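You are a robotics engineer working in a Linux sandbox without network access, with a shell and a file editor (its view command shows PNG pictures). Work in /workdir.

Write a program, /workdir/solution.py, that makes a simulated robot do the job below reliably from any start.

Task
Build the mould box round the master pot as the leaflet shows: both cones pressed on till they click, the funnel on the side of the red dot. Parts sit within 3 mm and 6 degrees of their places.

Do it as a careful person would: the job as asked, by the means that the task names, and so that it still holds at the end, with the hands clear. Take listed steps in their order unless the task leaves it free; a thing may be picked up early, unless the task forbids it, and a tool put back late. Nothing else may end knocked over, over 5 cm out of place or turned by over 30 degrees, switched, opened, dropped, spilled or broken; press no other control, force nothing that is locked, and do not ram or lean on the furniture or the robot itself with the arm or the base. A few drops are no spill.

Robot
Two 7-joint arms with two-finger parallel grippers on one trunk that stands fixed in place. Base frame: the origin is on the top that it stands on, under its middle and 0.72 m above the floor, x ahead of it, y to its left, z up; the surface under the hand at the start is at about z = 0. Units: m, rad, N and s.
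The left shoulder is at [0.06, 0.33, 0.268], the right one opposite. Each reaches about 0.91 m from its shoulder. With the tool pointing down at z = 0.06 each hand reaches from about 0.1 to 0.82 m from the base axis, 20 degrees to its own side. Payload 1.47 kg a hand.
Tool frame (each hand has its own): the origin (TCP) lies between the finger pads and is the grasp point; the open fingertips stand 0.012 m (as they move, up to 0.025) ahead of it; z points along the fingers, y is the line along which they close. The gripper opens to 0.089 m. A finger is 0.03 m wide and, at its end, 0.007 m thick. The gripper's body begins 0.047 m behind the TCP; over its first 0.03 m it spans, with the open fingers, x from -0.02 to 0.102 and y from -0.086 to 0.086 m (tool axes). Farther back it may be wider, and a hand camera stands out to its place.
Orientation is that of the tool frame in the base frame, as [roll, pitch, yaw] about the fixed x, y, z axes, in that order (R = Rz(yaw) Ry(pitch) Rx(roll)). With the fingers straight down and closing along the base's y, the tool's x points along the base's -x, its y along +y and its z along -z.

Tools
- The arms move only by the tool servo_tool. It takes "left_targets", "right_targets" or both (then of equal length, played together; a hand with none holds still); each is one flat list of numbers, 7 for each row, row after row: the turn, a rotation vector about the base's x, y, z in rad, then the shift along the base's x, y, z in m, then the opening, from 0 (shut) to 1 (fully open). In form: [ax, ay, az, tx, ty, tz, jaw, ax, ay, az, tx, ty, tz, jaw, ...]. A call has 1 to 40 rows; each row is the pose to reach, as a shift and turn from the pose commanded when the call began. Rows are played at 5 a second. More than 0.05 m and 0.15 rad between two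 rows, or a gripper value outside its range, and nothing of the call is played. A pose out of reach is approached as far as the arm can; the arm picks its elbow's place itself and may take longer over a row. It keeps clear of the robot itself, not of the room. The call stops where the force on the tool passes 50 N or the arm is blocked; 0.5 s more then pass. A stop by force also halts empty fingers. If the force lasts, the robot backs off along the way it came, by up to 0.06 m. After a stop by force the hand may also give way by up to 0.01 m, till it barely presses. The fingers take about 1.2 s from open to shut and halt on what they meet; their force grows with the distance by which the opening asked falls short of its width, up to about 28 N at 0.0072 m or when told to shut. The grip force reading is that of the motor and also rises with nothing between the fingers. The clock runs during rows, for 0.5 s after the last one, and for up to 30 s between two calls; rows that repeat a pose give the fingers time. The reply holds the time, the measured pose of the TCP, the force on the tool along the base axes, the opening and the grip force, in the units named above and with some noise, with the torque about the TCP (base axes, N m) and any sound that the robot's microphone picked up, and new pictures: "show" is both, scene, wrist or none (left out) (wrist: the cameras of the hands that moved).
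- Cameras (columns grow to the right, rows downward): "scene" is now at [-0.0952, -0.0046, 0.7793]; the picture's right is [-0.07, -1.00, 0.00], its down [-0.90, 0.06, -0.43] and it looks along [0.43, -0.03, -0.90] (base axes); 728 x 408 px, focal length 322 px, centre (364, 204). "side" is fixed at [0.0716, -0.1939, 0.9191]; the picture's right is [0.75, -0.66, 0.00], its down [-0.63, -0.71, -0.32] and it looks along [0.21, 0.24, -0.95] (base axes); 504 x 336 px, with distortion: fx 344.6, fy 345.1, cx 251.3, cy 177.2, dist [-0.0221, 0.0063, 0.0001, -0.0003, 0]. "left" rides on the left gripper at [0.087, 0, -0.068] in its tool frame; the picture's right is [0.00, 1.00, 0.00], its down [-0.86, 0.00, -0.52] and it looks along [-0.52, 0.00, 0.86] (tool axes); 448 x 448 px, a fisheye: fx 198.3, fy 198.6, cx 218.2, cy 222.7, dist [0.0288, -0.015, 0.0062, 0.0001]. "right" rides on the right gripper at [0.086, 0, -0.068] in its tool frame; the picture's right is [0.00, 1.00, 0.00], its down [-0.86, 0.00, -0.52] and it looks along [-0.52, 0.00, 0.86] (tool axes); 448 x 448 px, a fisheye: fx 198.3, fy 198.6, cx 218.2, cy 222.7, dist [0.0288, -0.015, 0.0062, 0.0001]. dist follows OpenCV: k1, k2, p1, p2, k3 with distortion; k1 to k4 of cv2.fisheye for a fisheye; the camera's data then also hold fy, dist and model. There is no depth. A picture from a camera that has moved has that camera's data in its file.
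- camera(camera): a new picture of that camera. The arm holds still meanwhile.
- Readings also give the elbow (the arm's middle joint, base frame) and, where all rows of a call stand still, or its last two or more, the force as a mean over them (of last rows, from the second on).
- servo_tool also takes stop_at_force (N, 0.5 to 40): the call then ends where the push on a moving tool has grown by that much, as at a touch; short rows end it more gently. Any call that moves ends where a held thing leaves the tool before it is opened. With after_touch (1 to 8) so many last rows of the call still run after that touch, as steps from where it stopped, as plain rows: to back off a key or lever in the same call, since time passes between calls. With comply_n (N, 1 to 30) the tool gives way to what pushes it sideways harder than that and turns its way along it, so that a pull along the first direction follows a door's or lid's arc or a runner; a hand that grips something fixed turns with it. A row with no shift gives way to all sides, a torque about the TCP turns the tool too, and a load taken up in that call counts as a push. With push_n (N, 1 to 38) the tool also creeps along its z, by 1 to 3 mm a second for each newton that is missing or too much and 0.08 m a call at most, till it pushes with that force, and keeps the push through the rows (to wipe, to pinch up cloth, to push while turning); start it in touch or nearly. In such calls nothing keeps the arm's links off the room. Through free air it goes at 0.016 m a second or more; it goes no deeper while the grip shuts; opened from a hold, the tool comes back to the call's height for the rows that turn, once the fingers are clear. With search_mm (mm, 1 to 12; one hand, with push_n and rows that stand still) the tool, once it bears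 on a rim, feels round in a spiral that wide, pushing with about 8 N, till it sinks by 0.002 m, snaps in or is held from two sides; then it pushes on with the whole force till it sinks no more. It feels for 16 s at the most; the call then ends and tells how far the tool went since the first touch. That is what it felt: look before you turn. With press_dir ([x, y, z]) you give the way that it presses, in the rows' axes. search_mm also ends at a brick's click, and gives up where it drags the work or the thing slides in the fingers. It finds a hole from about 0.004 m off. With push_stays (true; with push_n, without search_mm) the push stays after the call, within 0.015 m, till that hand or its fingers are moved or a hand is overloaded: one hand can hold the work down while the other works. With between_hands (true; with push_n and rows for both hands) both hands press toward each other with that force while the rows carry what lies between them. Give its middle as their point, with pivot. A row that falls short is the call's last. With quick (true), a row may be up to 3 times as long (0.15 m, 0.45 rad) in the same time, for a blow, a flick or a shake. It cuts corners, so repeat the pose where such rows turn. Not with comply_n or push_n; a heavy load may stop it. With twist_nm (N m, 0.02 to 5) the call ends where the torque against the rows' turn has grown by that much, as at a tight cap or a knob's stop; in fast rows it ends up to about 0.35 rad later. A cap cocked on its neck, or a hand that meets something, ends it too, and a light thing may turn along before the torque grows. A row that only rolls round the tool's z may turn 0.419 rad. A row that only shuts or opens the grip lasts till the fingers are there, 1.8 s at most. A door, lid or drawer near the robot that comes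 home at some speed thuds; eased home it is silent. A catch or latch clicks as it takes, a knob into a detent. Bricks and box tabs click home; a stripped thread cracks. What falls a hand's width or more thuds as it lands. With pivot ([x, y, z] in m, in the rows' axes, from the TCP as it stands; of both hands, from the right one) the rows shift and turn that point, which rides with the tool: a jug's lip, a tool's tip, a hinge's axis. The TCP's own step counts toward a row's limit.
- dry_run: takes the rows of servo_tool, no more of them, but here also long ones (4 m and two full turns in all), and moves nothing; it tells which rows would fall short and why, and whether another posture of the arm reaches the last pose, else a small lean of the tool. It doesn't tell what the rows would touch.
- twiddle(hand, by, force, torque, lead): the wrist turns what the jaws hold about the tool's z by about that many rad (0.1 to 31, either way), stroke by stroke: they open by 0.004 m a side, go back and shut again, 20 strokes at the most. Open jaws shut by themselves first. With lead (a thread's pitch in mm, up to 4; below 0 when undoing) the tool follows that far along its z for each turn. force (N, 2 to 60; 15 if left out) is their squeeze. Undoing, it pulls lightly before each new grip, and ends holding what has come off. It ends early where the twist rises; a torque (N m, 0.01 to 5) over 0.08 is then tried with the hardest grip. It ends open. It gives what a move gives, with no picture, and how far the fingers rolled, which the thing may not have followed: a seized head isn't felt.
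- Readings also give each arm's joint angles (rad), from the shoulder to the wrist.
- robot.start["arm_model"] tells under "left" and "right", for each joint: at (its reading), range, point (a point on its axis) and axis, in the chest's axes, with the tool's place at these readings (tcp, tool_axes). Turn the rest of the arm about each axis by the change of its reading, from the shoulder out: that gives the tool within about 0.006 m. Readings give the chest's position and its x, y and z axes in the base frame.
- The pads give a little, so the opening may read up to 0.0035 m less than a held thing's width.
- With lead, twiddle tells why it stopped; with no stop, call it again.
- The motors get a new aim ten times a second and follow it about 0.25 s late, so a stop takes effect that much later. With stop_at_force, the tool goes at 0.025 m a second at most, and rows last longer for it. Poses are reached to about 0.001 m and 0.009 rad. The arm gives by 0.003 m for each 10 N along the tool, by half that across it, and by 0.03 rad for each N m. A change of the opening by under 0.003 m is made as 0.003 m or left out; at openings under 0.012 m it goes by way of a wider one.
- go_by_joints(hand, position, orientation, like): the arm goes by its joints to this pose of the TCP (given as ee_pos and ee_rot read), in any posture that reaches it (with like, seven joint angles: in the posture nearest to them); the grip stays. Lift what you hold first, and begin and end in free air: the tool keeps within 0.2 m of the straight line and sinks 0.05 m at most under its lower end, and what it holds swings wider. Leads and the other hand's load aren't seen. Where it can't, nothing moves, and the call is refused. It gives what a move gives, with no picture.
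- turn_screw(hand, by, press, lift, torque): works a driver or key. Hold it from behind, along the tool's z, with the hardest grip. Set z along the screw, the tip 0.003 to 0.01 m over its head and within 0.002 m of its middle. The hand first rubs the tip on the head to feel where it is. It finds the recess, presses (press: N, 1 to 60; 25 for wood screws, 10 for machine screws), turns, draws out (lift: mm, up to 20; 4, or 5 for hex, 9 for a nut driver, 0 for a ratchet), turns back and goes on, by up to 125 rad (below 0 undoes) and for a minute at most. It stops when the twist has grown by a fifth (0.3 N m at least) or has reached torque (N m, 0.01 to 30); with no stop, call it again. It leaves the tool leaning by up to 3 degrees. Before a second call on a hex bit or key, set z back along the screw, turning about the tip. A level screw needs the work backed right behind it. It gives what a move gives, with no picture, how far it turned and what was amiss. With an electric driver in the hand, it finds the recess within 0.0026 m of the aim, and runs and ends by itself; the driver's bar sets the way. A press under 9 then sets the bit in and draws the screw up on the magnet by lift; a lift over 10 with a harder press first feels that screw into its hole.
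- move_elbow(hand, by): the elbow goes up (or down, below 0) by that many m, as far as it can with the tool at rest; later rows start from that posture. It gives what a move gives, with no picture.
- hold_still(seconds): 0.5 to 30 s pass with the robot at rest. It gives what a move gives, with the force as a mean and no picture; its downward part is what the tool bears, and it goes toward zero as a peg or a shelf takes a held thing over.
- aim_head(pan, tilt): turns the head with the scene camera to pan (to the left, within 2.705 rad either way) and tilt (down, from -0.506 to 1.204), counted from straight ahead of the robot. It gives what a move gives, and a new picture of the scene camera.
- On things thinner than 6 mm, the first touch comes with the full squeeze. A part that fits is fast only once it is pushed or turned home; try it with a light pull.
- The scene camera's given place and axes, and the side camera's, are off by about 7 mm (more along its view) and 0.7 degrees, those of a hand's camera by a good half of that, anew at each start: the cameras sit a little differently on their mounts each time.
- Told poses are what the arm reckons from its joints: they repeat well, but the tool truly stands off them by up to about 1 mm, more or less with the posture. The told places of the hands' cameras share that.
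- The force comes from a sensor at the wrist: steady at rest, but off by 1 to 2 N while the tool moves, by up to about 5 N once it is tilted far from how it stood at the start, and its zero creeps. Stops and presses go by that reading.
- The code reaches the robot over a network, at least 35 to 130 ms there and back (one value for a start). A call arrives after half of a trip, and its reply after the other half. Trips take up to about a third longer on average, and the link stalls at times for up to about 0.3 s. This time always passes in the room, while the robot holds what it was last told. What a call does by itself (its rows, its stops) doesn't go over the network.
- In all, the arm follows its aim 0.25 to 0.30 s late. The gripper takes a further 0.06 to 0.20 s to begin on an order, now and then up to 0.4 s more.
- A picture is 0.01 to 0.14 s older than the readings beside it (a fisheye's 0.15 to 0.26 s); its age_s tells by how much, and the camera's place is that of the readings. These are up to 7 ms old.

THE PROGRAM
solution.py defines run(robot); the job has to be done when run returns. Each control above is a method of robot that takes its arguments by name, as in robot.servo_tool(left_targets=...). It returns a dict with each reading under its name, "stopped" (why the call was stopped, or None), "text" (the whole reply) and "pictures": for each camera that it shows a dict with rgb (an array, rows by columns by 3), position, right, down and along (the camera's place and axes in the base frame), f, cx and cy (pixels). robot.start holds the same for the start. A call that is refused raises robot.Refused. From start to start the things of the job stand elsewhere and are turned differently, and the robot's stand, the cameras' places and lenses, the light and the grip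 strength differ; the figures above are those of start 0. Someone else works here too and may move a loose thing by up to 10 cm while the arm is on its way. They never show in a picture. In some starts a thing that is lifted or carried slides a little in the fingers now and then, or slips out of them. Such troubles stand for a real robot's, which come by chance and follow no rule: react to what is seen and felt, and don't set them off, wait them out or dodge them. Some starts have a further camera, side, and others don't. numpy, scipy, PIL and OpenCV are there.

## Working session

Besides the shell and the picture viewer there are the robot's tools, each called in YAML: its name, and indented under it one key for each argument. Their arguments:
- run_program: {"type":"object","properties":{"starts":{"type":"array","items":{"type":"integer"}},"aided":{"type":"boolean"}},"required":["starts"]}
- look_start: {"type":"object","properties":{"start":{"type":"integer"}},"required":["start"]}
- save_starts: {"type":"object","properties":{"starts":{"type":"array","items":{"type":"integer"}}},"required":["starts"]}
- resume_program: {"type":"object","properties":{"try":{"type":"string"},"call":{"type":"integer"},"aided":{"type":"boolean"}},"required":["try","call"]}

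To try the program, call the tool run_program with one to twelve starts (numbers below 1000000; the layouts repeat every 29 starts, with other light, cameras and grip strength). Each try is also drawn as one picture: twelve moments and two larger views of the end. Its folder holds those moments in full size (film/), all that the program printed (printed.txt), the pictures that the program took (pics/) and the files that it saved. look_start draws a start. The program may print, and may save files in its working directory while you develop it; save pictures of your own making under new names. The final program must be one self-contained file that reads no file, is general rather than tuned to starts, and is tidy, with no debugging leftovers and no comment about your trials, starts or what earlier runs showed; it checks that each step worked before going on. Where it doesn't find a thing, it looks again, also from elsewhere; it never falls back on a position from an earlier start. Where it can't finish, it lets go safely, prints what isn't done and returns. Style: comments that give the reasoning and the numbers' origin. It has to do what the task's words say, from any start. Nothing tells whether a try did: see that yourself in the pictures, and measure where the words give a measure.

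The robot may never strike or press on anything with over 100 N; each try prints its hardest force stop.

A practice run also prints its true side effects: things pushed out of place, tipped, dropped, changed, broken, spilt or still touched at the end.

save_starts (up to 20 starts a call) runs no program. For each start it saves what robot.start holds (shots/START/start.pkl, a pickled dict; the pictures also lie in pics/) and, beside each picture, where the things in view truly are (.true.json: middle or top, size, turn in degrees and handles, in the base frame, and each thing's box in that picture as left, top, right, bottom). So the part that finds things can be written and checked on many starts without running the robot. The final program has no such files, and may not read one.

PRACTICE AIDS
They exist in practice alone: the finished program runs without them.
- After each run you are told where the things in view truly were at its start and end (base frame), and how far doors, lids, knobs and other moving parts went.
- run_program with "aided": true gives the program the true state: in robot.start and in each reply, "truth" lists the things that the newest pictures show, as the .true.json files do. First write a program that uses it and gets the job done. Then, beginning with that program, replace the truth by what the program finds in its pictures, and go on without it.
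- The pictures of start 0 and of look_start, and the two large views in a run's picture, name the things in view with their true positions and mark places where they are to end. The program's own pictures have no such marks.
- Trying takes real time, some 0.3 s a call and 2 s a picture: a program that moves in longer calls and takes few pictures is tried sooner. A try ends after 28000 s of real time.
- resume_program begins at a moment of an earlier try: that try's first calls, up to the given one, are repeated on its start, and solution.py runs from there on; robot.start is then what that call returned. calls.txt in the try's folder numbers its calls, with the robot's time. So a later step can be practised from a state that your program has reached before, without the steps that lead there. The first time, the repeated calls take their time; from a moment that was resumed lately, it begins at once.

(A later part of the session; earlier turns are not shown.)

View /workdir/view/a.png

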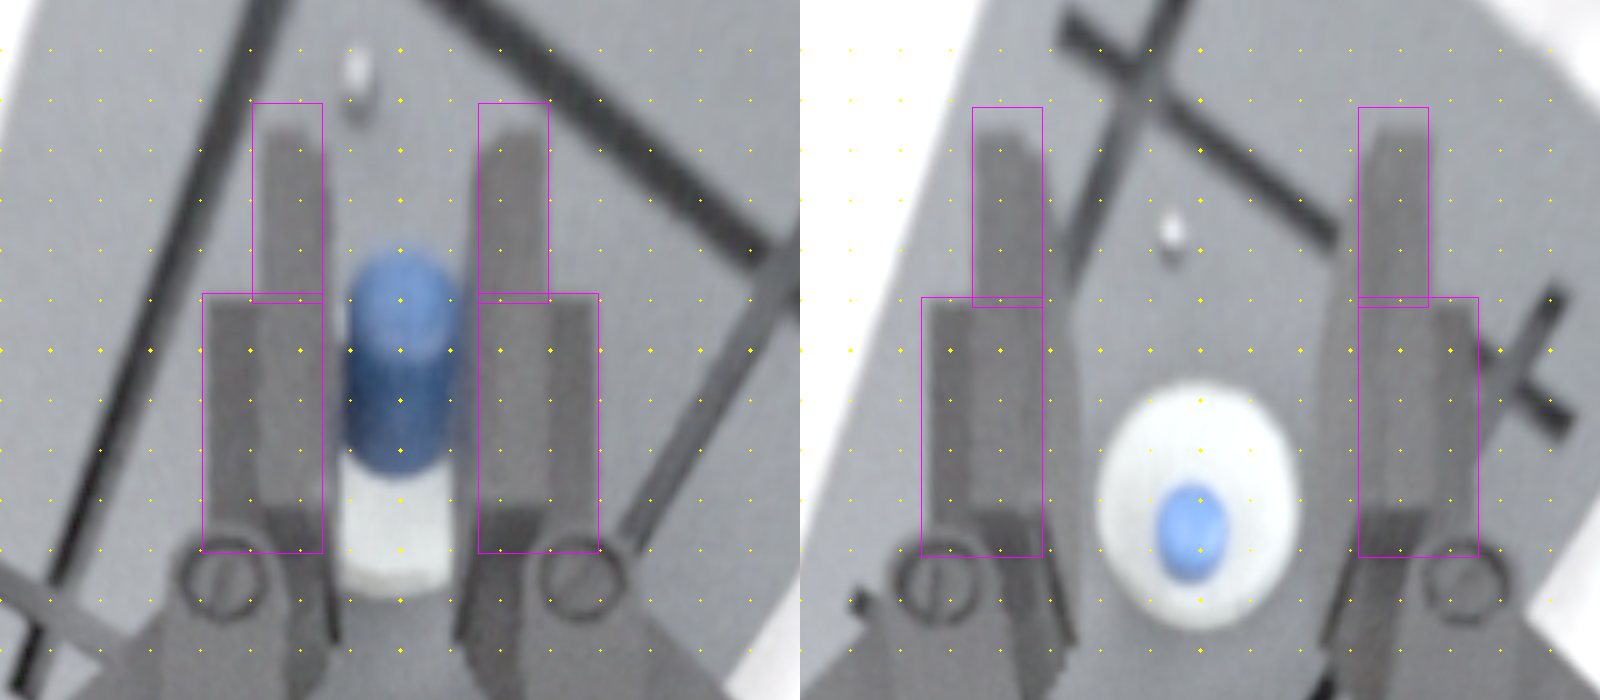

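```bash
cd /workdir && ls -la . src exp tools runs && wc -l src/* && cat build.sh && cat src/a_geometry.py
```

```text
.:
total 120
drwxr-xr-x 10 agent agent  4096 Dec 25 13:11 .
drwxr-xr-x 22 root  root   4096 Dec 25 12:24 ..
-rwxr-xr-x  1 agent agent   287 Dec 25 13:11 build.sh
drwxr-xr-x  2 agent agent  4096 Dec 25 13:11 exp
drwxr-xr-x  2 agent agent  4096 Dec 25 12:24 pics
drwxr-xr-x 11 agent agent  4096 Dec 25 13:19 runs
drwxr-xr-x 42 agent agent  4096 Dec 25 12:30 shots
-rw-r--r--  1 agent agent 74154 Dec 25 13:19 solution.py
drwxr-xr-x  2 agent agent  4096 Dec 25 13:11 src
drwxr-xr-x  3 agent agent  4096 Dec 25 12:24 start0
drwxr-xr-x  2 agent agent  4096 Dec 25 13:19 tools
drwxr-xr-x  2 agent agent  4096 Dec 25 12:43 view

exp:
total 12
drwxr-xr-x  2 agent agent 4096 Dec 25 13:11 .
drwxr-xr-x 10 agent agent 4096 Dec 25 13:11 ..
-rw-r--r--  1 agent agent  158 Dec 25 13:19 e1.py

runs:
total 44
drwxr-xr-x 11 agent agent 4096 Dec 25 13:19 .
drwxr-xr-x 10 agent agent 4096 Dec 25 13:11 ..
drwxr-xr-x  3 agent agent 4096 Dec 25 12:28 002_start1
drwxr-xr-x  4 agent agent 4096 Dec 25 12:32 004_start0
drwxr-xr-x  4 agent agent 4096 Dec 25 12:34 005_start0
drwxr-xr-x  4 agent agent 4096 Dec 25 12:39 006_start0
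drwxr-xr-x  4 agent agent 4096 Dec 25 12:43 007_start0
drwxr-xr-x  4 agent agent 4096 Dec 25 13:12 008_start0
drwxr-xr-x  4 agent agent 4096 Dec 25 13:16 009_start0
drwxr-xr-x  4 agent agent 4096 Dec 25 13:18 010_start0
drwxr-xr-x  4 agent agent 4096 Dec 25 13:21 011_start0

src:
total 92
drwxr-xr-x  2 agent agent  4096 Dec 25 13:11 .
drwxr-xr-x 10 agent agent  4096 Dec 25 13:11 ..
-rw-r--r--  1 agent agent 14600 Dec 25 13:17 a_geometry.py
-rw-r--r--  1 agent agent 19814 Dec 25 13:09 b_vision.py
-rw-r--r--  1 agent agent  7096 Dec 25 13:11 c_arm.py
-rw-r--r--  1 agent agent  6631 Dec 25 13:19 c_bench.py
-rw-r--r--  1 agent agent 15951 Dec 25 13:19 d_hands.py
-rw-r--r--  1 agent agent  4333 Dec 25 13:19 e_job.py
-rw-r--r--  1 agent agent  5571 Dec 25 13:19 z_debug.py

tools:
total 68
drwxr-xr-x  2 agent agent 4096 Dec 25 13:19 .
drwxr-xr-x 10 agent agent 4096 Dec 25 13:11 ..
-rw-r--r--  1 agent agent 1650 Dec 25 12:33 cam.py
-rw-r--r--  1 agent agent 1158 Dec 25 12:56 draw.py
-rw-r--r--  1 agent agent 1151 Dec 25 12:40 edge.py
-rw-r--r--  1 agent agent 1832 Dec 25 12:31 exlib.py
-rw-r--r--  1 agent agent 2908 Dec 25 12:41 fitplate.py
-rwxr-xr-x  1 agent agent  153 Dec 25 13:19 last.sh
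-rw-r--r--  1 agent agent  785 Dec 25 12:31 mont.py
-rw-r--r--  1 agent agent 1449 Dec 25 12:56 t_cal.py
-rw-r--r--  1 agent agent 2261 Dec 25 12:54 t_col.py
-rw-r--r--  1 agent agent 1941 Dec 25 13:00 t_det.py
-rw-r--r--  1 agent agent  976 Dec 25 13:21 t_finger.py
-rw-r--r--  1 agent agent 1864 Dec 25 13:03 t_lens.py
-rw-r--r--  1 agent agent 3292 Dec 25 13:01 t_prof.py
-rw-r--r--  1 agent agent  943 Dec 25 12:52 t_survey.py
-rw-r--r--  1 agent agent  236 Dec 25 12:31 truth.py
  338 src/a_geometry.py
  388 src/b_vision.py
  152 src/c_arm.py
  124 src/c_bench.py
  308 src/d_hands.py
   87 src/e_job.py
  119 src/z_debug.py
 1516 total
#!/bin/bash
# dev build keeps lines tagged #DBG; "final" strips them
cd /workdir
if [ "$1" = final ]; then cat src/[a-e]_*.py | grep -v '#DBG' > solution.py
else cat src/[a-e]_*.py src/z_debug.py $1 > solution.py; fi
python -c "import ast;ast.parse(open('/workdir/solution.py').read())"
"""Build the mould box round the master pot, in the leaflet's order.

    cones -> pot -> long walls -> short walls -> bridge -> weight pin -> funnel

The scene camera gives a rough map.  Everything precise comes from the hand cameras:
the known outlines of the parts are fitted to the edges in their pictures.  Just before
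a part is put in, the held part and its seat are measured in one and the same picture,
so errors of the arm and of the camera's mount cancel.  The last millimetres are felt.

Poses are 4 x 4 matrices.  Lengths are in metres, except outlines, which are given in
millimetres.  The parts' measures were taken from calibrated pictures of the kit.
"""
import itertools
from collections import namedtuple

import cv2
import numpy as np
from scipy.ndimage import gaussian_filter1d
from scipy.spatial import cKDTree
from scipy.spatial.transform import Rotation

MM = 1e-3
DEG = np.pi / 180
UP = np.array([0.0, 0.0, 1.0])
FINGERS_DOWN = np.diag([1.0, -1, -1, 1])


# --------------------------------------------------------------------------- poses

def frame(shift=(0, 0, 0), turn=(0, 0, 0)):
    """A pose from a shift and a rotation vector."""
    pose = np.eye(4)
    pose[:3, :3] = cv2.Rodrigues(np.array(turn, float))[0]
    pose[:3, 3] = shift
    return pose


def spot(x=0.0, y=0.0, z=0.0, yaw=0.0):
    return frame((x, y, z), (0, 0, yaw))


def inverse(pose):
    return np.linalg.inv(pose)


def carry(pose, points):
    return points @ pose[:3, :3].T + pose[:3, 3]


def shifted(pose, shift):
    return frame(shift) @ pose


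def raised(pose, height):
    return shifted(pose, UP * height)


def turned(pose, turn, about):
    """The pose turned by a rotation vector (base axes) about a point."""
    return frame(about, turn) @ shifted(pose, -np.asarray(about))


def turn_between(start, end):
    return Rotation.from_matrix(end[:3, :3] @ start[:3, :3].T).as_rotvec()


def norm(vector):
    return np.linalg.norm(vector, axis=-1)


def unit(vector):
    return vector / (norm(vector)[..., None] + 1e-12)


def wrap(angle):
    return (angle + np.pi) % (2 * np.pi) - np.pi


def azimuth(vector):
    return np.arctan2(vector[1], vector[0])


def level(angle):
    return np.array([np.cos(angle), np.sin(angle), 0.0])


def lean_of(pose):
    """The angle between a part's own z axis and the vertical."""
    return np.arccos(np.clip(pose[2, 2], -1, 1))


def tool_pose(position, heading, tilt=0.0):
    """Fingers down and the camera toward `heading`; a positive tilt lifts the camera's side."""
    return spot(*position, heading) @ frame(turn=(0, -tilt, 0)) @ FINGERS_DOWN


def between(start, end, share):
    pose = frame(turn=turn_between(start, end) * share) @ start
    pose[:3, 3] = start[:3, 3] + (end[:3, 3] - start[:3, 3]) * share
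    return pose


def apart(first, second):
    """The distance and the angle between two poses."""
    return np.array([norm(first[:3, 3] - second[:3, 3]), norm(turn_between(first, second))])


def box_span(origin, rays, low, high):
    """Where rays enter and leave an axis-aligned box (they miss it if enter > leave)."""
    rays = np.where(np.abs(rays) < 1e-9, 1e-9, rays)
    first, second = (low - origin) / rays, (high - origin) / rays
    return np.minimum(first, second).max(-1), np.maximum(first, second).min(-1)


# --------------------------------------------------------------------------- shapes

class Shape:
    """An anticlockwise outline in the x-z plane, either extruded along y or spun round z.

    The origin is the middle of the bottom.  `tint` names the colour channel in which
    the shape stands out; `marks` are further edges on its top, as (channel, points,
    tangents, outward directions).
    """

    def __init__(self, half_outline, tint, thickness=None, marks=()):
        half = np.array(half_outline, float) * MM
        self.outline = np.vstack([half, half[::-1] * [-1, 1]])
        self.tint, self.marks, self.spun = tint, marks, thickness is None
        width = half[:, 0].max()
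        self.depth = width if self.spun else thickness * MM / 2
        self.low = np.array([-width, -self.depth, half[:, 1].min()])
        self.high = np.array([width, self.depth, half[:, 1].max()])
        self.box = np.array([[self.low, self.high]])
        self.middle = (self.low + self.high) / 2
        self.radius = norm(self.high - self.middle)
        self.sides = np.roll(self.outline, -1, 0) - self.outline
        self.normals = unit(self.sides[:, ::-1] * [1, -1])
        self.ridges = self._spun_ridges(len(half)) if self.spun else self._extruded_ridges()
        self.skin = self._skin()

    def _spun_ridges(self, count):
        rows = []
        for i in range(count):
            radius, height = self.outline[i]
            for angle in np.linspace(0, 2 * np.pi, max(12, int(radius * 2400)), endpoint=False):
                out = level(angle)
                faces = [out * n[0] + UP * n[1] for n in (self.normals[i - 1], self.normals[i])]
                if self._convex(i):
                    rows.append([out * radius + UP * height, np.cross(UP, out), *faces])
        return np.array(rows)

    def _extruded_ridges(self):
        rows, across = [], np.array([0.0, 1.0, 0.0])

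        def lift(flat):
            return np.array([flat[0], 0.0, flat[1]])

        for i, corner in enumerate(self.outline):
            side, face = lift(self.sides[i]), lift(self.normals[i])
            for share in spread(norm(side), 5 * MM):
                for sign in (-1, 1):
                    point = lift(corner) + side * share + across * sign * self.depth
                    rows.append([point, unit(side), face, across * sign])
            if self._convex(i):
                # A wall's ends are only 6 mm wide but tell where it is lengthwise: sample densely.
                for share in spread(2 * self.depth, max(self.depth / 6, 1.2 * MM)):
                    point = lift(corner) + across * (2 * share - 1) * (self.depth - 0.8 * MM)
                    rows.append([point, across, lift(self.normals[i - 1]), face])
        return np.array(rows)

    def _convex(self, i):
        return self.sides[i - 1] @ self.normals[i] > 0

    def _skin(self):
        """Points on the surface, 5 mm apart (10 on large things): the shape as an obstacle."""
        pitch = 5 * MM if self.radius < 0.125 else 10 * MM
        counts = np.ceil((self.high - self.low) / pitch).astype(int) + 1
        axes = [np.linspace(*span) for span in zip(self.low, self.high, counts)]
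        grid = np.stack(np.meshgrid(*axes), -1).reshape(-1, 3)
        gap = self.distance(grid)
        return np.vstack([grid[(gap < 1e-6) & (gap > -0.8 * pitch)], self.ridges[:, 0]])

    def distance(self, points):
        """Signed distance of points (in the shape's frame) from its surface."""
        first = np.hypot(points[..., 0], points[..., 1]) if self.spun else points[..., 0]
        offset = np.stack([first, points[..., 2]], -1)[..., None, :] - self.outline
        share = np.clip((offset * self.sides).sum(-1) / (self.sides ** 2).sum(-1), 0, 1)
        gap = norm(offset - share[..., None] * self.sides).min(-1)
        rise = np.where(self.sides[:, 1] == 0, 1e-12, self.sides[:, 1])
        along = offset[..., 1] / rise
        passed = (offset[..., 1] > 0) != (offset[..., 1] > self.sides[:, 1])
        inside = (passed & (offset[..., 0] < along * self.sides[:, 0])).sum(-1) % 2 == 1
        gap = np.where(inside, -gap, gap)
        return gap if self.spun else np.maximum(gap, np.abs(points[..., 1]) - self.depth)

    def edges(self, eye, creases=False):
        """The edges seen from `eye`, as a list like `marks`: silhouette, marks, creases."""
        point, tangent, first, second = self.ridges.transpose(1, 0, 2)
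        facing = [((eye - point) * face).sum(1) > 0 for face in (first, second)]
        ridges = np.stack([point, tangent, unit(first + second)], 1)
        rim = list(ridges[facing[0] != facing[1]])
        if self.spun:
            rim += self._flanks(eye)
        found = [(self.tint, *np.array(rim).transpose(1, 0, 2))]
        found += [mark for mark in self.marks if eye[2] > mark[1][0, 2]]
        if creases:
            chosen = facing[0] & facing[1] & (np.abs(tangent[:, 1]) > 0.9)
            found.append(("crease", *ridges[chosen].transpose(1, 0, 2)))
        return found

    def _flanks(self, eye):
        """The lines along which the sight grazes each cone-shaped section."""
        rows = []
        for i in range(len(self.outline) // 2 - 1):
            (radius, height), side, face = self.outline[i], self.sides[i], self.normals[i]
            if face[0] < 0.05:
                continue
            cosine = (radius - face[1] * (eye[2] - height) / face[0]) / (norm(eye[:2]) + 1e-9)
            for sign in (-1, 1) if abs(cosine) < 1 else ():
                out = level(azimuth(eye) + sign * np.arccos(cosine))
                slope = out * side[0] + UP * side[1]
                for share in spread(norm(side), 2 * MM):
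                    rows.append([out * radius + UP * height + slope * share, unit(slope),
                                 out * face[0] + UP * face[1]])
        return rows

    def blocks(self, eye, points, beyond=False):
        """Which sight lines from the eye to the points (or on beyond them) meet the shape."""
        rays = points - eye
        enter, leave = box_span(eye, rays, self.low, self.high)
        enter = np.maximum(enter, 1.0 if beyond else 0.0)
        leave = leave if beyond else np.minimum(leave, 1.0)
        hit = enter < leave
        if hit.any():
            steps = np.linspace(enter[hit], leave[hit], 14, axis=1)[:, 1:-1, None]
            hit[hit] = (self.distance(eye + steps * rays[hit, None]) < 0).any(1)
        return hit


def spread(length, spacing):
    """Evenly spread shares of a length, clear of its ends."""
    count = max(1, int(round(length / spacing)))
    return (np.arange(count) + 0.5) / count


def disc_mark(tint, x, z, radius):
    out = np.array([level(a) for a in np.linspace(0, 2 * np.pi, 24, endpoint=False)])
    return tint, (np.array([x, 0, z]) + radius * out) * MM, np.cross(UP, out), out


def groove_marks():
    """The upper edges of the four grooves (6.5 mm wide) between their crossings."""
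    rows = []
    for along, across, offset, reach in (((1, 0, 0), (0, 1, 0), 44, 46), ((0, 1, 0), (1, 0, 0), 53, 37)):
        along, across = np.array(along, float), np.array(across, float)
        for side, edge in itertools.product((-1, 1), repeat=2):
            for step in [*np.linspace(-reach, reach, 14), -reach - 17, reach + 17]:
                point = along * step + across * (side * offset + edge * 3.25) + UP * 16
                rows.append([point * MM, along, across * edge])
    return ("dark", *np.array(rows).transpose(1, 0, 2))


# The plate's x axis points at the red dot, the bridge's at the funnel's hole.
PLATE = Shape([(95, 0), (95, 16)], "dark", 150, [groove_marks(), disc_mark("red", 77.5, 16, 11)])
BOSS = Shape([(22.5, 16), (21, 26)], None)
PEG = Shape([(2.5, 0), (2.5, 7.5)], None)
RACK = Shape([(85, 0), (85, 16)], "wood", 194)
HOLDER = Shape([(55, 0), (55, 19)], "wood", 30)
COLUMN = Shape([(50, 0), (50, 400)], None)      # the trunk, or an arm's pedestal
CONE = Shape([(7.9, 0), (6.7, 17.2), (5, 19), (2.4, 20)], "blue")
POT = Shape([(25.3, 0), (25.3, 32), (23.1, 39), (17.7, 44), (11.5, 45.5), (11.5, 48)], "green")
LONG_WALL = Shape([(70, 0), (70, 84), (58, 84), (56.5, 80), (56.5, 42), (49.5, 42), (49.5, 80), (48, 84)],
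                  "yellow", 6)
SHORT_WALL = Shape([(40.5, 0), (40.5, 42), (47.5, 42), (47.5, 0), (61, 0), (61, 84), (18, 84), (18, 76)],
                   "teal", 6)
BRIDGE = Shape([(57, 8), (57, 0), (64, 0), (64, 24)], "sage", 34,
               [disc_mark("dark", 0, 24, 4.4), disc_mark("dark", 36, 24, 7.3)])
PIN = Shape([(2, 0), (3.3, 1.5), (3.3, 40), (10, 40), (10, 59), (9, 60)], "brass")
FUNNEL = Shape([(5.3, 0), (6.4, 1.5), (6.4, 12), (9.3, 12), (20, 29.5), (20, 42)], "red")

WALLS = (LONG_WALL, SHORT_WALL)

PLATE_TOP = 16 * MM
RED_DOT = np.array([77.5, 0, 16]) * MM
BOSS_TOP = 26 * MM
PEGS = (spot(36 * MM, 27 * MM, PLATE_TOP), spot(-36 * MM, -27 * MM, PLATE_TOP))

# The walls stand 55 mm apart in the rack, 4 mm above the table, the long ones first.
RACK_SLOTS = [(shape, spot(0, y * MM, 4 * MM)) for shape, y in
              ((LONG_WALL, -82.5), (LONG_WALL, -27.5), (SHORT_WALL, 27.5), (SHORT_WALL, 82.5))]


# --------------------------------------------------------------------------- the gripper

FULL_OPENING = 0.0887
FINGER_WIDTH = 0.030
CAMERA_IN_TOOL = np.array([0.087, 0.0, -0.068])
AMPLE = 0.02        # more clearance than this makes no difference


def tip_ahead(opening):
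    """How far the fingertips stand ahead of the TCP; the linkage swings them on an arc."""
    return np.interp(opening, [0, 0.013, 0.027, 0.04, 0.053, 0.071, 0.089],
                     [0.0243, 0.0247, 0.0246, 0.0236, 0.0219, 0.018, 0.012])


def gripper_boxes(opening):
    """The gripper as boxes (low corner, high corner) in the tool frame; the pads come first."""
    tip, pad = tip_ahead(opening) / MM, opening / 2 / MM
    boxes = []
    for (x, y, z) in (((-15, 15), (pad, pad + 7), (tip - 20, tip)),            # pad
                      ((-15, 15), (pad, pad + 12), (tip - 45, tip - 19)),      # finger
                      ((-15, 15), (pad, pad + 26), (-50, tip - 42)),           # its hinge
                      ((-8, 8), (pad, min(pad + 48, 86)), (-85, tip - 58))):   # knuckle
        boxes += [(x, y, z), (x, (-y[1], -y[0]), z)]
    boxes += [((-23, 33), (-53, 53), (-85, -47)),       # body
              ((-38, 38), (-53, 53), (-160, -85)),
              ((-58, -35), (-20, 20), (-125, -85)),     # block on its back
              ((30, 108), (-18, 18), (-130, -47)),      # camera and bracket
              ((-48, 48), (-48, 48), (-290, -160))]     # wrist
    return np.array(boxes, float).transpose(0, 2, 1) * MM


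def clearances(pose, boxes, obstacles):
    """Each box's least distance from obstacle points (negative: inside), up to AMPLE."""
    points = carry(inverse(pose), obstacles)
    near = ((points > boxes[:, 0].min(0) - AMPLE) & (points < boxes[:, 1].max(0) + AMPLE)).all(1)
    return box_distances(boxes, points[near, None]).min(0, initial=AMPLE)


def box_distances(boxes, points):
    outside = np.maximum(boxes[:, 0] - points, points - boxes[:, 1])
    return norm(np.maximum(outside, 0)) + np.minimum(outside.max(-1), 0)


def lowest_points(pose, boxes):
    """The height of each box's lowest corner."""
    return pose[2, 3] + (boxes * pose[2, :3]).min(1).sum(1)
```

```bash
cd /workdir && cat src/b_vision.py
```

```text
# --------------------------------------------------------------------------- pictures

# Colour channels, as weights of red, green and blue.  Their weights add up to zero, so
# they ignore grey things and shadows, and they are linear across a blurred edge.
CHANNELS = {"blue": (-0.5, -0.5, 1), "green": (-0.5, 1, -0.5), "red": (1, -0.5, -0.5),
            "yellow": (-0.5, 1, -0.5), "teal": (-1, 0.5, 0.5), "brass": (0.5, 0.5, -1),
            "sage": (-0.8, 1.6, -0.8), "wood": (0.7, 0, -0.7),
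            "dark": (-1 / 3,) * 3, "crease": (1 / 3,) * 3}
# Colour classes after white balance: hue from, hue to (degrees), saturation from, to.
CLASSES = {"blue": (200, 240, 0.36, 1), "green": (100, 150, 0.33, 1), "red": (345, 372, 0.5, 1),
           "yellow": (41, 60, 0.52, 1), "teal": (160, 198, 0.3, 1), "brass": (36, 54, 0.42, 1),
           "sage": (58, 112, 0.075, 0.3), "wood": (20, 36, 0.3, 0.72)}


class View:
    """A picture and its camera; `mount` is the correction of the told camera pose."""

    def __init__(self, picture, mount=np.eye(4), tool=None, opening=None):
        self.told = np.eye(4)
        axes = np.stack([picture[key] for key in ("right", "down", "along")], 1)
        self.told[:3, :3] = Rotation.from_matrix(axes).as_matrix()
        self.told[:3, 3] = picture["position"]
        self.pose = self.told @ mount
        self.tool, self.opening = tool, opening
        self.focal = np.array([picture["f"], picture.get("fy", picture["f"])])
        self.centre = np.array([picture["cx"], picture["cy"]])
        self.bend = picture["dist"] if picture.get("model") == "fisheye" else None
        rgb = picture["rgb"].astype(np.float32)
        self.size = np.array(rgb.shape[1::-1])
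        self.rgb = rgb * (190 / self._white(rgb)).astype(np.float32)
        self._channels, self._hsv = {}, None

    def _white(self, rgb):
        """The table is the brightest large surface, and grey: it gives the white balance."""
        pixels = rgb[:int(len(rgb) * 0.75):2, ::2].reshape(-1, 3)
        pixels = pixels[np.ptp(pixels, axis=1) < 0.3 * pixels.max(1)]
        bright = pixels.mean(1)
        return np.median(pixels[bright >= 0.65 * np.percentile(bright, 93)], axis=0)

    @property
    def eye(self):
        return self.pose[:3, 3]

    def _stretch(self, angle):
        return 1 + sum(k * angle ** (2 * i + 2) for i, k in enumerate(self.bend))

    def pixels(self, points, pose=None):
        pose = self.pose if pose is None else pose
        local = (points - pose[:3, 3]) @ pose[:3, :3]
        if self.bend is None:
            scale = 1 / np.maximum(local[..., 2], 1e-6)
        else:
            radius = norm(local[..., :2]) + 1e-12
            angle = np.arctan2(radius, local[..., 2])
            scale = angle * self._stretch(angle) / radius
        return self.centre + self.focal * local[..., :2] * scale[..., None]

    def rays(self, pixels):
        flat = (pixels - self.centre) / self.focal
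        radius = norm(flat)[..., None] + 1e-12
        if self.bend is None:
            angle = np.arctan(radius)
        else:
            angle = radius
            for _ in range(5):
                angle = radius / self._stretch(angle)
        return np.concatenate([flat / radius * np.sin(angle), np.cos(angle)], -1) @ self.pose[:3, :3].T

    def on_level(self, pixels, height):
        """Where the pixels' rays meet a level plane."""
        rays = self.rays(pixels)
        return self.eye + rays * ((height - self.eye[2]) / np.minimum(rays[..., 2:], -1e-3))

    def shows(self, points):
        """Which points lie in the picture, and not behind the camera's own gripper."""
        pixels = self.pixels(points)
        inside = ((pixels > 2) & (pixels < self.size - 3)).all(-1)
        if self.bend is not None:
            inside &= norm(pixels - self.size / 2) < self.size[0] / 2 - 7
        if self.tool is not None:
            back = inverse(self.tool)
            eye = carry(back, self.eye)
            boxes = gripper_boxes(self.opening)[:9]
            enter, leave = box_span(eye, (carry(back, points) - eye)[..., None, :],
                                    boxes[:, 0] - 0.7 * MM, boxes[:, 1] + 0.7 * MM)
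            inside &= ~((enter < leave) & (enter < 1) & (leave > 0)).any(-1)
        return inside

    def channel(self, tint):
        if tint not in self._channels:
            self._channels[tint] = self.rgb @ np.float32(CHANNELS[tint])
        return self._channels[tint]

    def mask(self, tint):
        """The pixels of a colour class."""
        if self._hsv is None:
            smooth = cv2.GaussianBlur(self.rgb, (0, 0), 0.7 if self.bend is None else 1.0)
            self._hsv = cv2.cvtColor(smooth, cv2.COLOR_RGB2HSV).transpose(2, 0, 1)
        hue, saturation, value = self._hsv
        first, last, least, most = CLASSES[tint]
        darkest = 80 if tint == "sage" else 30      # below that, grain makes up colours
        return (((hue - first) % 360 <= last - first) & (saturation >= least)
                & (saturation <= most) & (value > darkest))

    def sample(self, image, points):
        """An image's values at a 2-D array of points in space."""
        return sample(image, self.pixels(points))

    def blobs(self, tint, height, smallest, largest):
        """Patches of a colour whose area, seen square on, lies between two bounds (m^2).

        Each is returned as its pixels' points on the level of `height`.
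        """
        mask = self.mask(tint).astype(np.uint8)
        mask = cv2.morphologyEx(mask, cv2.MORPH_CLOSE, np.ones((3, 3), np.uint8))
        count, labels, stats, centres = cv2.connectedComponentsWithStats(mask)
        found = []
        for label in range(1, count):
            centre = self.on_level(centres[label], height)
            pixel = norm(np.cross(*(self.rays(centres[label] + np.eye(2)) - self.rays(centres[label]))))
            area = stats[label, cv2.CC_STAT_AREA] * pixel * norm(centre - self.eye) ** 2
            if smallest < area < largest and stats[label, cv2.CC_STAT_AREA] > 5:
                found.append(self.on_level(np.argwhere(labels == label)[:, ::-1], height))
        return found


def sample(image, pixels, smoothness=cv2.INTER_LINEAR):
    pixels = np.clip(pixels, -10, 2000).astype(np.float32)
    return cv2.remap(image.astype(np.float32, copy=False), pixels[..., 0], pixels[..., 1], smoothness,
                     borderMode=cv2.BORDER_REPLICATE)


# --------------------------------------------------------------------------- fitting outlines

def find_edges(view, tint, points, tangents, outward, reach):
    """Seek each model edge up to `reach` pixels across itself.

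    Returns the pixels found, the directions of search and which edges were found.
    """
    pixels = view.pixels(points)
    along = unit(view.pixels(points + 1e-4 * tangents) - pixels)
    across = along[:, ::-1] * [1, -1]
    across *= np.where(((view.pixels(points + 1e-4 * outward) - pixels) * across).sum(1) < 0, -1, 1)[:, None]
    steps = np.arange(-reach - 2, reach + 2.01, 0.5)
    line = pixels[:, None] + steps[:, None] * across[:, None]
    profile = np.mean([sample(view.channel(tint), line + k * along[:, None], cv2.INTER_CUBIC)
                       for k in (-1, 0, 1)], axis=0)
    # The channel falls on leaving the shape; at a crease either face may be the lighter.
    fall = -2 * gaussian_filter1d(profile, 1.5, axis=1, order=1)
    fall = np.abs(fall) if tint == "crease" else fall
    before, here, after = fall[:, 2:-4], fall[:, 3:-3], fall[:, 4:-2]
    merit = np.where((here >= before) & (here > after), here, 0) * np.exp(-0.7 * (steps[3:-3] / reach) ** 2)
    best = np.arange(len(points)), merit.argmax(1)
    before, here, after = before[best], here[best], after[best]
    offset = steps[3:-3][best[1]] + 0.25 * np.clip((before - after) / (before - 2 * here + after - 1e-9), -1, 1)
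    return pixels + offset[:, None] * across, across, (merit[best] > 0) & (here > 1.8)


def seen_edges(view, shape, pose, others, reach, creases=False):
    """Match a shape's unhidden edges: (model points, pixels, directions, found)."""
    eye = carry(inverse(pose), view.eye)
    matches = []
    for kind, (tint, points, tangents, outward) in enumerate(shape.edges(eye, creases)):
        # Test a point just off the edge: it must be in sight, and for a silhouette
        # nothing of the same colour may lie behind it.
        aside = unit(np.cross(tangents, eye - points))
        aside *= np.sign((aside * outward).sum(1))[:, None]
        probe = points + (aside * norm(points - eye)[:, None] / 200 if kind == 0 else unit(eye - points) * MM)
        probe = carry(pose, probe)
        keep = view.shows(probe)
        for other, place in [(shape, pose), *others]:
            if not keep.any():
                break
            back = inverse(place)
            local = carry(back, view.eye), carry(back, probe[keep])
            hidden = other.blocks(*local)
            if kind == 0 and other.tint == tint:
                hidden |= other.blocks(*local, beyond=True)
            keep[keep] = ~hidden
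        if shape is PIN:        # the steel shaft has no colour: its edges show by brightness alone
            groups = [(tint, keep & (points[:, 2] > 39 * MM)), ("crease", keep & (points[:, 2] <= 39 * MM))]
        else:
            groups = [(tint, keep)]
        for channel, chosen in groups:
            if chosen.any():
                turn = pose[:3, :3].T
                matches.append((points[chosen], *find_edges(view, channel, carry(pose, points[chosen]),
                                                            tangents[chosen] @ turn, outward[chosen] @ turn, reach)))
    return [np.concatenate(column) for column in zip(*matches)] if matches else None


class Fit:
    """Fit parameters so that shapes' edges lie on the pictures' edges.

    layout(x) lists (shape, pose) and lens(x), if given, is the camera mount's correction.
    `doubt` holds the parameters' standard deviations about zero, their prior value.
    The result has x, the first shape's pose, and `share` of `count` edge points that
    lie within a pixel of an edge.
    """

    def __init__(self, views, layout, doubt, reaches, others=(), lens=None, creases=False, start=None):
        self.layout, self.lens, self.doubt = layout, lens, np.array(doubt, float)
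        self.x = np.zeros(len(doubt)) if start is None else np.array(start, float)
        for reach in reaches:
            self.matches = self._match(views, others, reach, creases)
            if not self.matches:
                break
            for _ in range(3):
                self._improve(max(0.35, reach / 4))
        self.pose = layout(self.x)[0][1]
        self.share = self.count = self.merit = 0
        if self.matches:
            found = np.concatenate([match[-1] for match in self.matches])
            miss = np.where(found, self._misses(self.x), 9)
            self.count, self.share = len(found), np.mean(np.abs(miss) < 1)
            self.merit = np.mean(1 / (1 + (miss / 0.5) ** 2))

    def _match(self, views, others, reach, creases):
        things, matches = self.layout(self.x), []
        for view in views:
            if self.lens:
                view.pose = view.told @ self.lens(self.x)
            for i, thing in enumerate(things):
                match = seen_edges(view, *thing, [*others, *things[:i], *things[i + 1:]], reach, creases)
                if match:
                    matches.append((view, i, *match))
        return matches

    def _misses(self, x):
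        things = self.layout(x)
        lens = self.lens(x) if self.lens else None
        return np.concatenate([
            ((view.pixels(carry(things[i][1], points), view.told @ lens if self.lens else None) - pixels)
             * across).sum(1) for view, i, points, pixels, across, _ in self.matches])

    def _improve(self, scale):
        """One Gauss-Newton step with Cauchy weights; an edge counts as good to 0.5 pixels."""
        miss = self._misses(self.x)
        slopes = np.stack([(self._misses(self.x + step) - miss) * 1e3 for step in np.diag(self.doubt) * 1e-3], 1)
        found = np.concatenate([match[-1] for match in self.matches])
        weight = found / (1 + (miss / scale) ** 2) / 0.5 ** 2
        normal = slopes.T @ (slopes * weight[:, None]) + np.eye(len(self.x))
        self.x = self.x - self.doubt * np.linalg.solve(normal, slopes.T @ (weight * miss) + self.x / self.doubt)


def fit_free(views, shape, guess, shift, turn, reaches, others=(), axes=np.eye(3), **options):
    """Fit one shape that may be off its guess by `shift` along and `turn` about three axes."""
    middle = carry(guess, shape.middle)

    def layout(x):
        return [(shape, shifted(turned(guess, axes @ x[3:], middle), axes @ x[:3]))]

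    doubt = np.maximum([*np.broadcast_to(shift, 3), *np.broadcast_to(turn, 3)], 1e-6)
    return Fit(views, layout, doubt, reaches, others, **options)


# --------------------------------------------------------------------------- the rough map

def grid_on(origin, first, second, spans, pitch):
    """Points on a plane: rows run along `second`, columns along `first`."""
    columns, rows = (np.arange(low, high, pitch) for low, high in spans)
    return np.asarray(origin) + columns[None, :, None] * first + rows[:, None, None] * second


def best_match(image, template):
    _, score, _, corner = cv2.minMaxLoc(cv2.matchTemplate(image, template, cv2.TM_CCOEFF_NORMED))
    return score, corner[::-1]


def find_plate(view):
    """The plate's pose from its pattern on the table: dark, with a light boss and a red dot."""
    pitch = 4 * MM
    table = grid_on(UP * PLATE_TOP, level(0), level(np.pi / 2), ((-0.05, 0.8), (-0.7, 0.7)), pitch)
    image = np.dstack([np.minimum(-view.sample(view.channel("dark"), table), 170),
                       view.sample(view.channel("red"), table)])
    best = 0.55, None
    for yaw in np.arange(0, 360, 5) * DEG:
        x, y, _ = grid_on((0, 0, 0), level(-yaw), level(np.pi / 2 - yaw), ((-0.104, 0.105),) * 2, pitch).T
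        dark = (np.abs(x) < PLATE.high[0]) & (np.abs(y) < PLATE.high[1]) & (np.hypot(x, y) > BOSS.depth)
        template = np.dstack([170 - 110 * dark.T, 150 * (np.hypot(x - 77.5 * MM, y) < 11 * MM).T])
        score, (row, column) = best_match(image, template.astype(np.float32))
        if score > best[0]:
            best = score, spot(*table[row, column, :2] + 0.104, 0, yaw)
    return best[1]


def find_rack(view, plate):
    """The rack's pose: where its walls cover the yellow and the teal best."""
    masks = {shape: cv2.GaussianBlur(view.mask(shape.tint).astype(np.float32), (0, 0), 1.5)
             for shape in (LONG_WALL, SHORT_WALL)}
    face = grid_on((0, 0, 0), level(0), UP, ((-0.058, 0.06), (0.045, 0.085)), 0.0128).reshape(-1, 3)

    def cover(pose):
        return np.mean([view.sample(masks[shape], carry(pose @ slot, face)[None]) for shape, slot in RACK_SLOTS])

    guesses = [spot(*points.mean(0)[:2], 0, yaw) @ spot(y=-0.055)
               for points in view.blobs("teal", 0.06, 20e-4, 300e-4)
               for yaw in np.arange(0, 360, 15) * DEG if norm(points.mean(0) - plate[:3, 3]) < 0.45]
    if not guesses:
        return None
    best = max(guesses, key=cover)
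    for step in np.repeat([0.02, 0.01, 0.005, 0.0025], 3):
        best = max((best @ spot(x * step, y * step, 0, yaw * step * 8)
                    for x, y, yaw in itertools.product((0, -1, 1), repeat=3)), key=cover)
    return best if cover(best) > 0.5 else None


# The leaflet (420 x 295 mm) leans back by 30 degrees.  Its frame lies in the middle of its
# lower edge, with x pointing behind it.  Its drawings: mm to the right, mm up the sheet,
# half width, half height, darkness.
LEAFLET_UP = np.array([0.5, 0.0, 0.866])
LEAFLET_DRAWINGS = [(-102, 50, 42, 32, 0.7), (100, 47, 46, 37, 0.75), (-152, 220, 38, 24, 0.75),
                    *((right, 220, 38, 24, 0.45) for right in (-51, 50, 151)),
                    *((right, 125, 30, 24, 0.35) for right in (-152, -51, 50, 151))]
LEAFLET = Shape([(210, 0), (210, 295)], None, 4)
LEAFLET_SHEET = frame(turn=(0, 30 * DEG, 0)) @ spot(yaw=np.pi / 2)


def find_leaflet(view, plate):
    """The leaflet's pose: where its sheet would have to stand to show its drawings so."""
    pitch = 7 * MM
    right, up, _ = grid_on((0, 0, 0), level(0), level(np.pi / 2), ((-210, 211), (0, 260)), pitch / MM).T
    template = sum(dark * (np.hypot((right - x) / a, (up - y) / b) < 1) for x, y, a, b, dark in LEAFLET_DRAWINGS)
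    template = cv2.GaussianBlur(template.T.astype(np.float32), (0, 0), 0.8)
    darkness = cv2.GaussianBlur(view.channel("dark"), (0, 0), 1.2)
    best = 0.45, None
    for ahead, yaw in itertools.product(np.arange(0.08, 0.36, 0.005), np.arange(-15, 16, 2.5) * DEG):
        pose = spot(plate[0, 3] + ahead, plate[1, 3], 0, yaw)
        sheet = carry(pose, grid_on((0, 0, 0), level(-np.pi / 2), LEAFLET_UP, ((-0.45, 0.45), (0, 0.26)), pitch))
        score, (_, column) = best_match(view.sample(darkness, sheet), template)
        if score > best[0]:
            best = score, spot(*sheet[0, column + template.shape[1] // 2], yaw)
    return best[1]


# --------------------------------------------------------------------------- loose parts

# The ways in which a part can rest, as turns about its own x and y axes (degrees), the
# most likely first, and the bounds of the area of its colour (cm^2).
RESTS = {CONE: [(0, 95), (0, 0)], POT: [(0, 0), (0, 180), (0, 90)], PIN: [(0, 90), (0, 180)],
         FUNNEL: [(0, 0), (0, 65), (0, 180)], BRIDGE: [(0, 0), (180, 0), (90, 0), (-90, 0)],
         LONG_WALL: [(90, 0)], SHORT_WALL: [(90, 0)], HOLDER: [(0, 0)]}
AREAS = {CONE: (0.4, 8), POT: (8, 45), PIN: (0.5, 9), FUNNEL: (4.5, 25), BRIDGE: (14, 80),
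         LONG_WALL: (40, 200), SHORT_WALL: (40, 200), HOLDER: (10, 70)}


def colour_centre(shape):
    return UP * {PIN: 50 * MM, FUNNEL: 28 * MM}.get(shape, shape.middle[2])


def resting(shape, rest, yaw, floor=0.0):
    """The part at rest, with the centre of its colour above the origin."""
    pose = spot(yaw=yaw) @ frame(turn=(*np.array(rest) * DEG, 0)) @ frame(-colour_centre(shape))
    return raised(pose, floor - carry(pose, shape.ridges[:, 0])[:, 2].min())


def covers(view, shape, pose, blob):
    """The share of a blob's pixels that the shape accounts for."""
    back = inverse(pose)
    points = view.on_level(view.pixels(blob[::len(blob) // 150 + 1]), -0.001)
    return shape.blocks(carry(back, view.eye), carry(back, points)).mean()


def identify(view, shape, blob, floor, others):
    """Try each rest and each direction of a part on a blob; returns the best fit."""
    pixel = view.pixels(blob).mean(0)
    pixel_size = norm(blob.mean(0) - view.eye) / view.focal[0]
    reach = np.clip(0.3 * shape.radius / pixel_size, 3, 12)
    directions = np.arange(0, 360, 30 if shape is not PIN else 15) * DEG
    if not shape.spun:      # an oblong part lies along the blob's main axis
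        main = azimuth(np.linalg.eigh(np.cov(blob[:, :2].T))[1][:, 1])
        directions = main + np.arange(0, 360, 180 if shape is BRIDGE else 90) * DEG

    def fit(guess, reaches):
        found = fit_free([view], shape, guess, (0.01, 0.01, 0), (0, 0, 0.3), reaches, others)
        found.merit *= covers(view, shape, found.pose, blob) * (found.count > 8)
        return found

    fits = []
    for rest in RESTS[shape]:
        for yaw in [0] if shape.spun and rest[1] % 180 == 0 else directions:
            pose = resting(shape, rest, yaw, floor)
            centre = carry(pose, colour_centre(shape))
            fits.append(fit(shifted(pose, view.on_level(pixel, centre[2]) - centre), [reach, 3]))
    fits.sort(key=lambda found: -found.merit)
    return max((fit(found.pose, [3, 2]) for found in fits[:4]), key=lambda found: found.merit)
```

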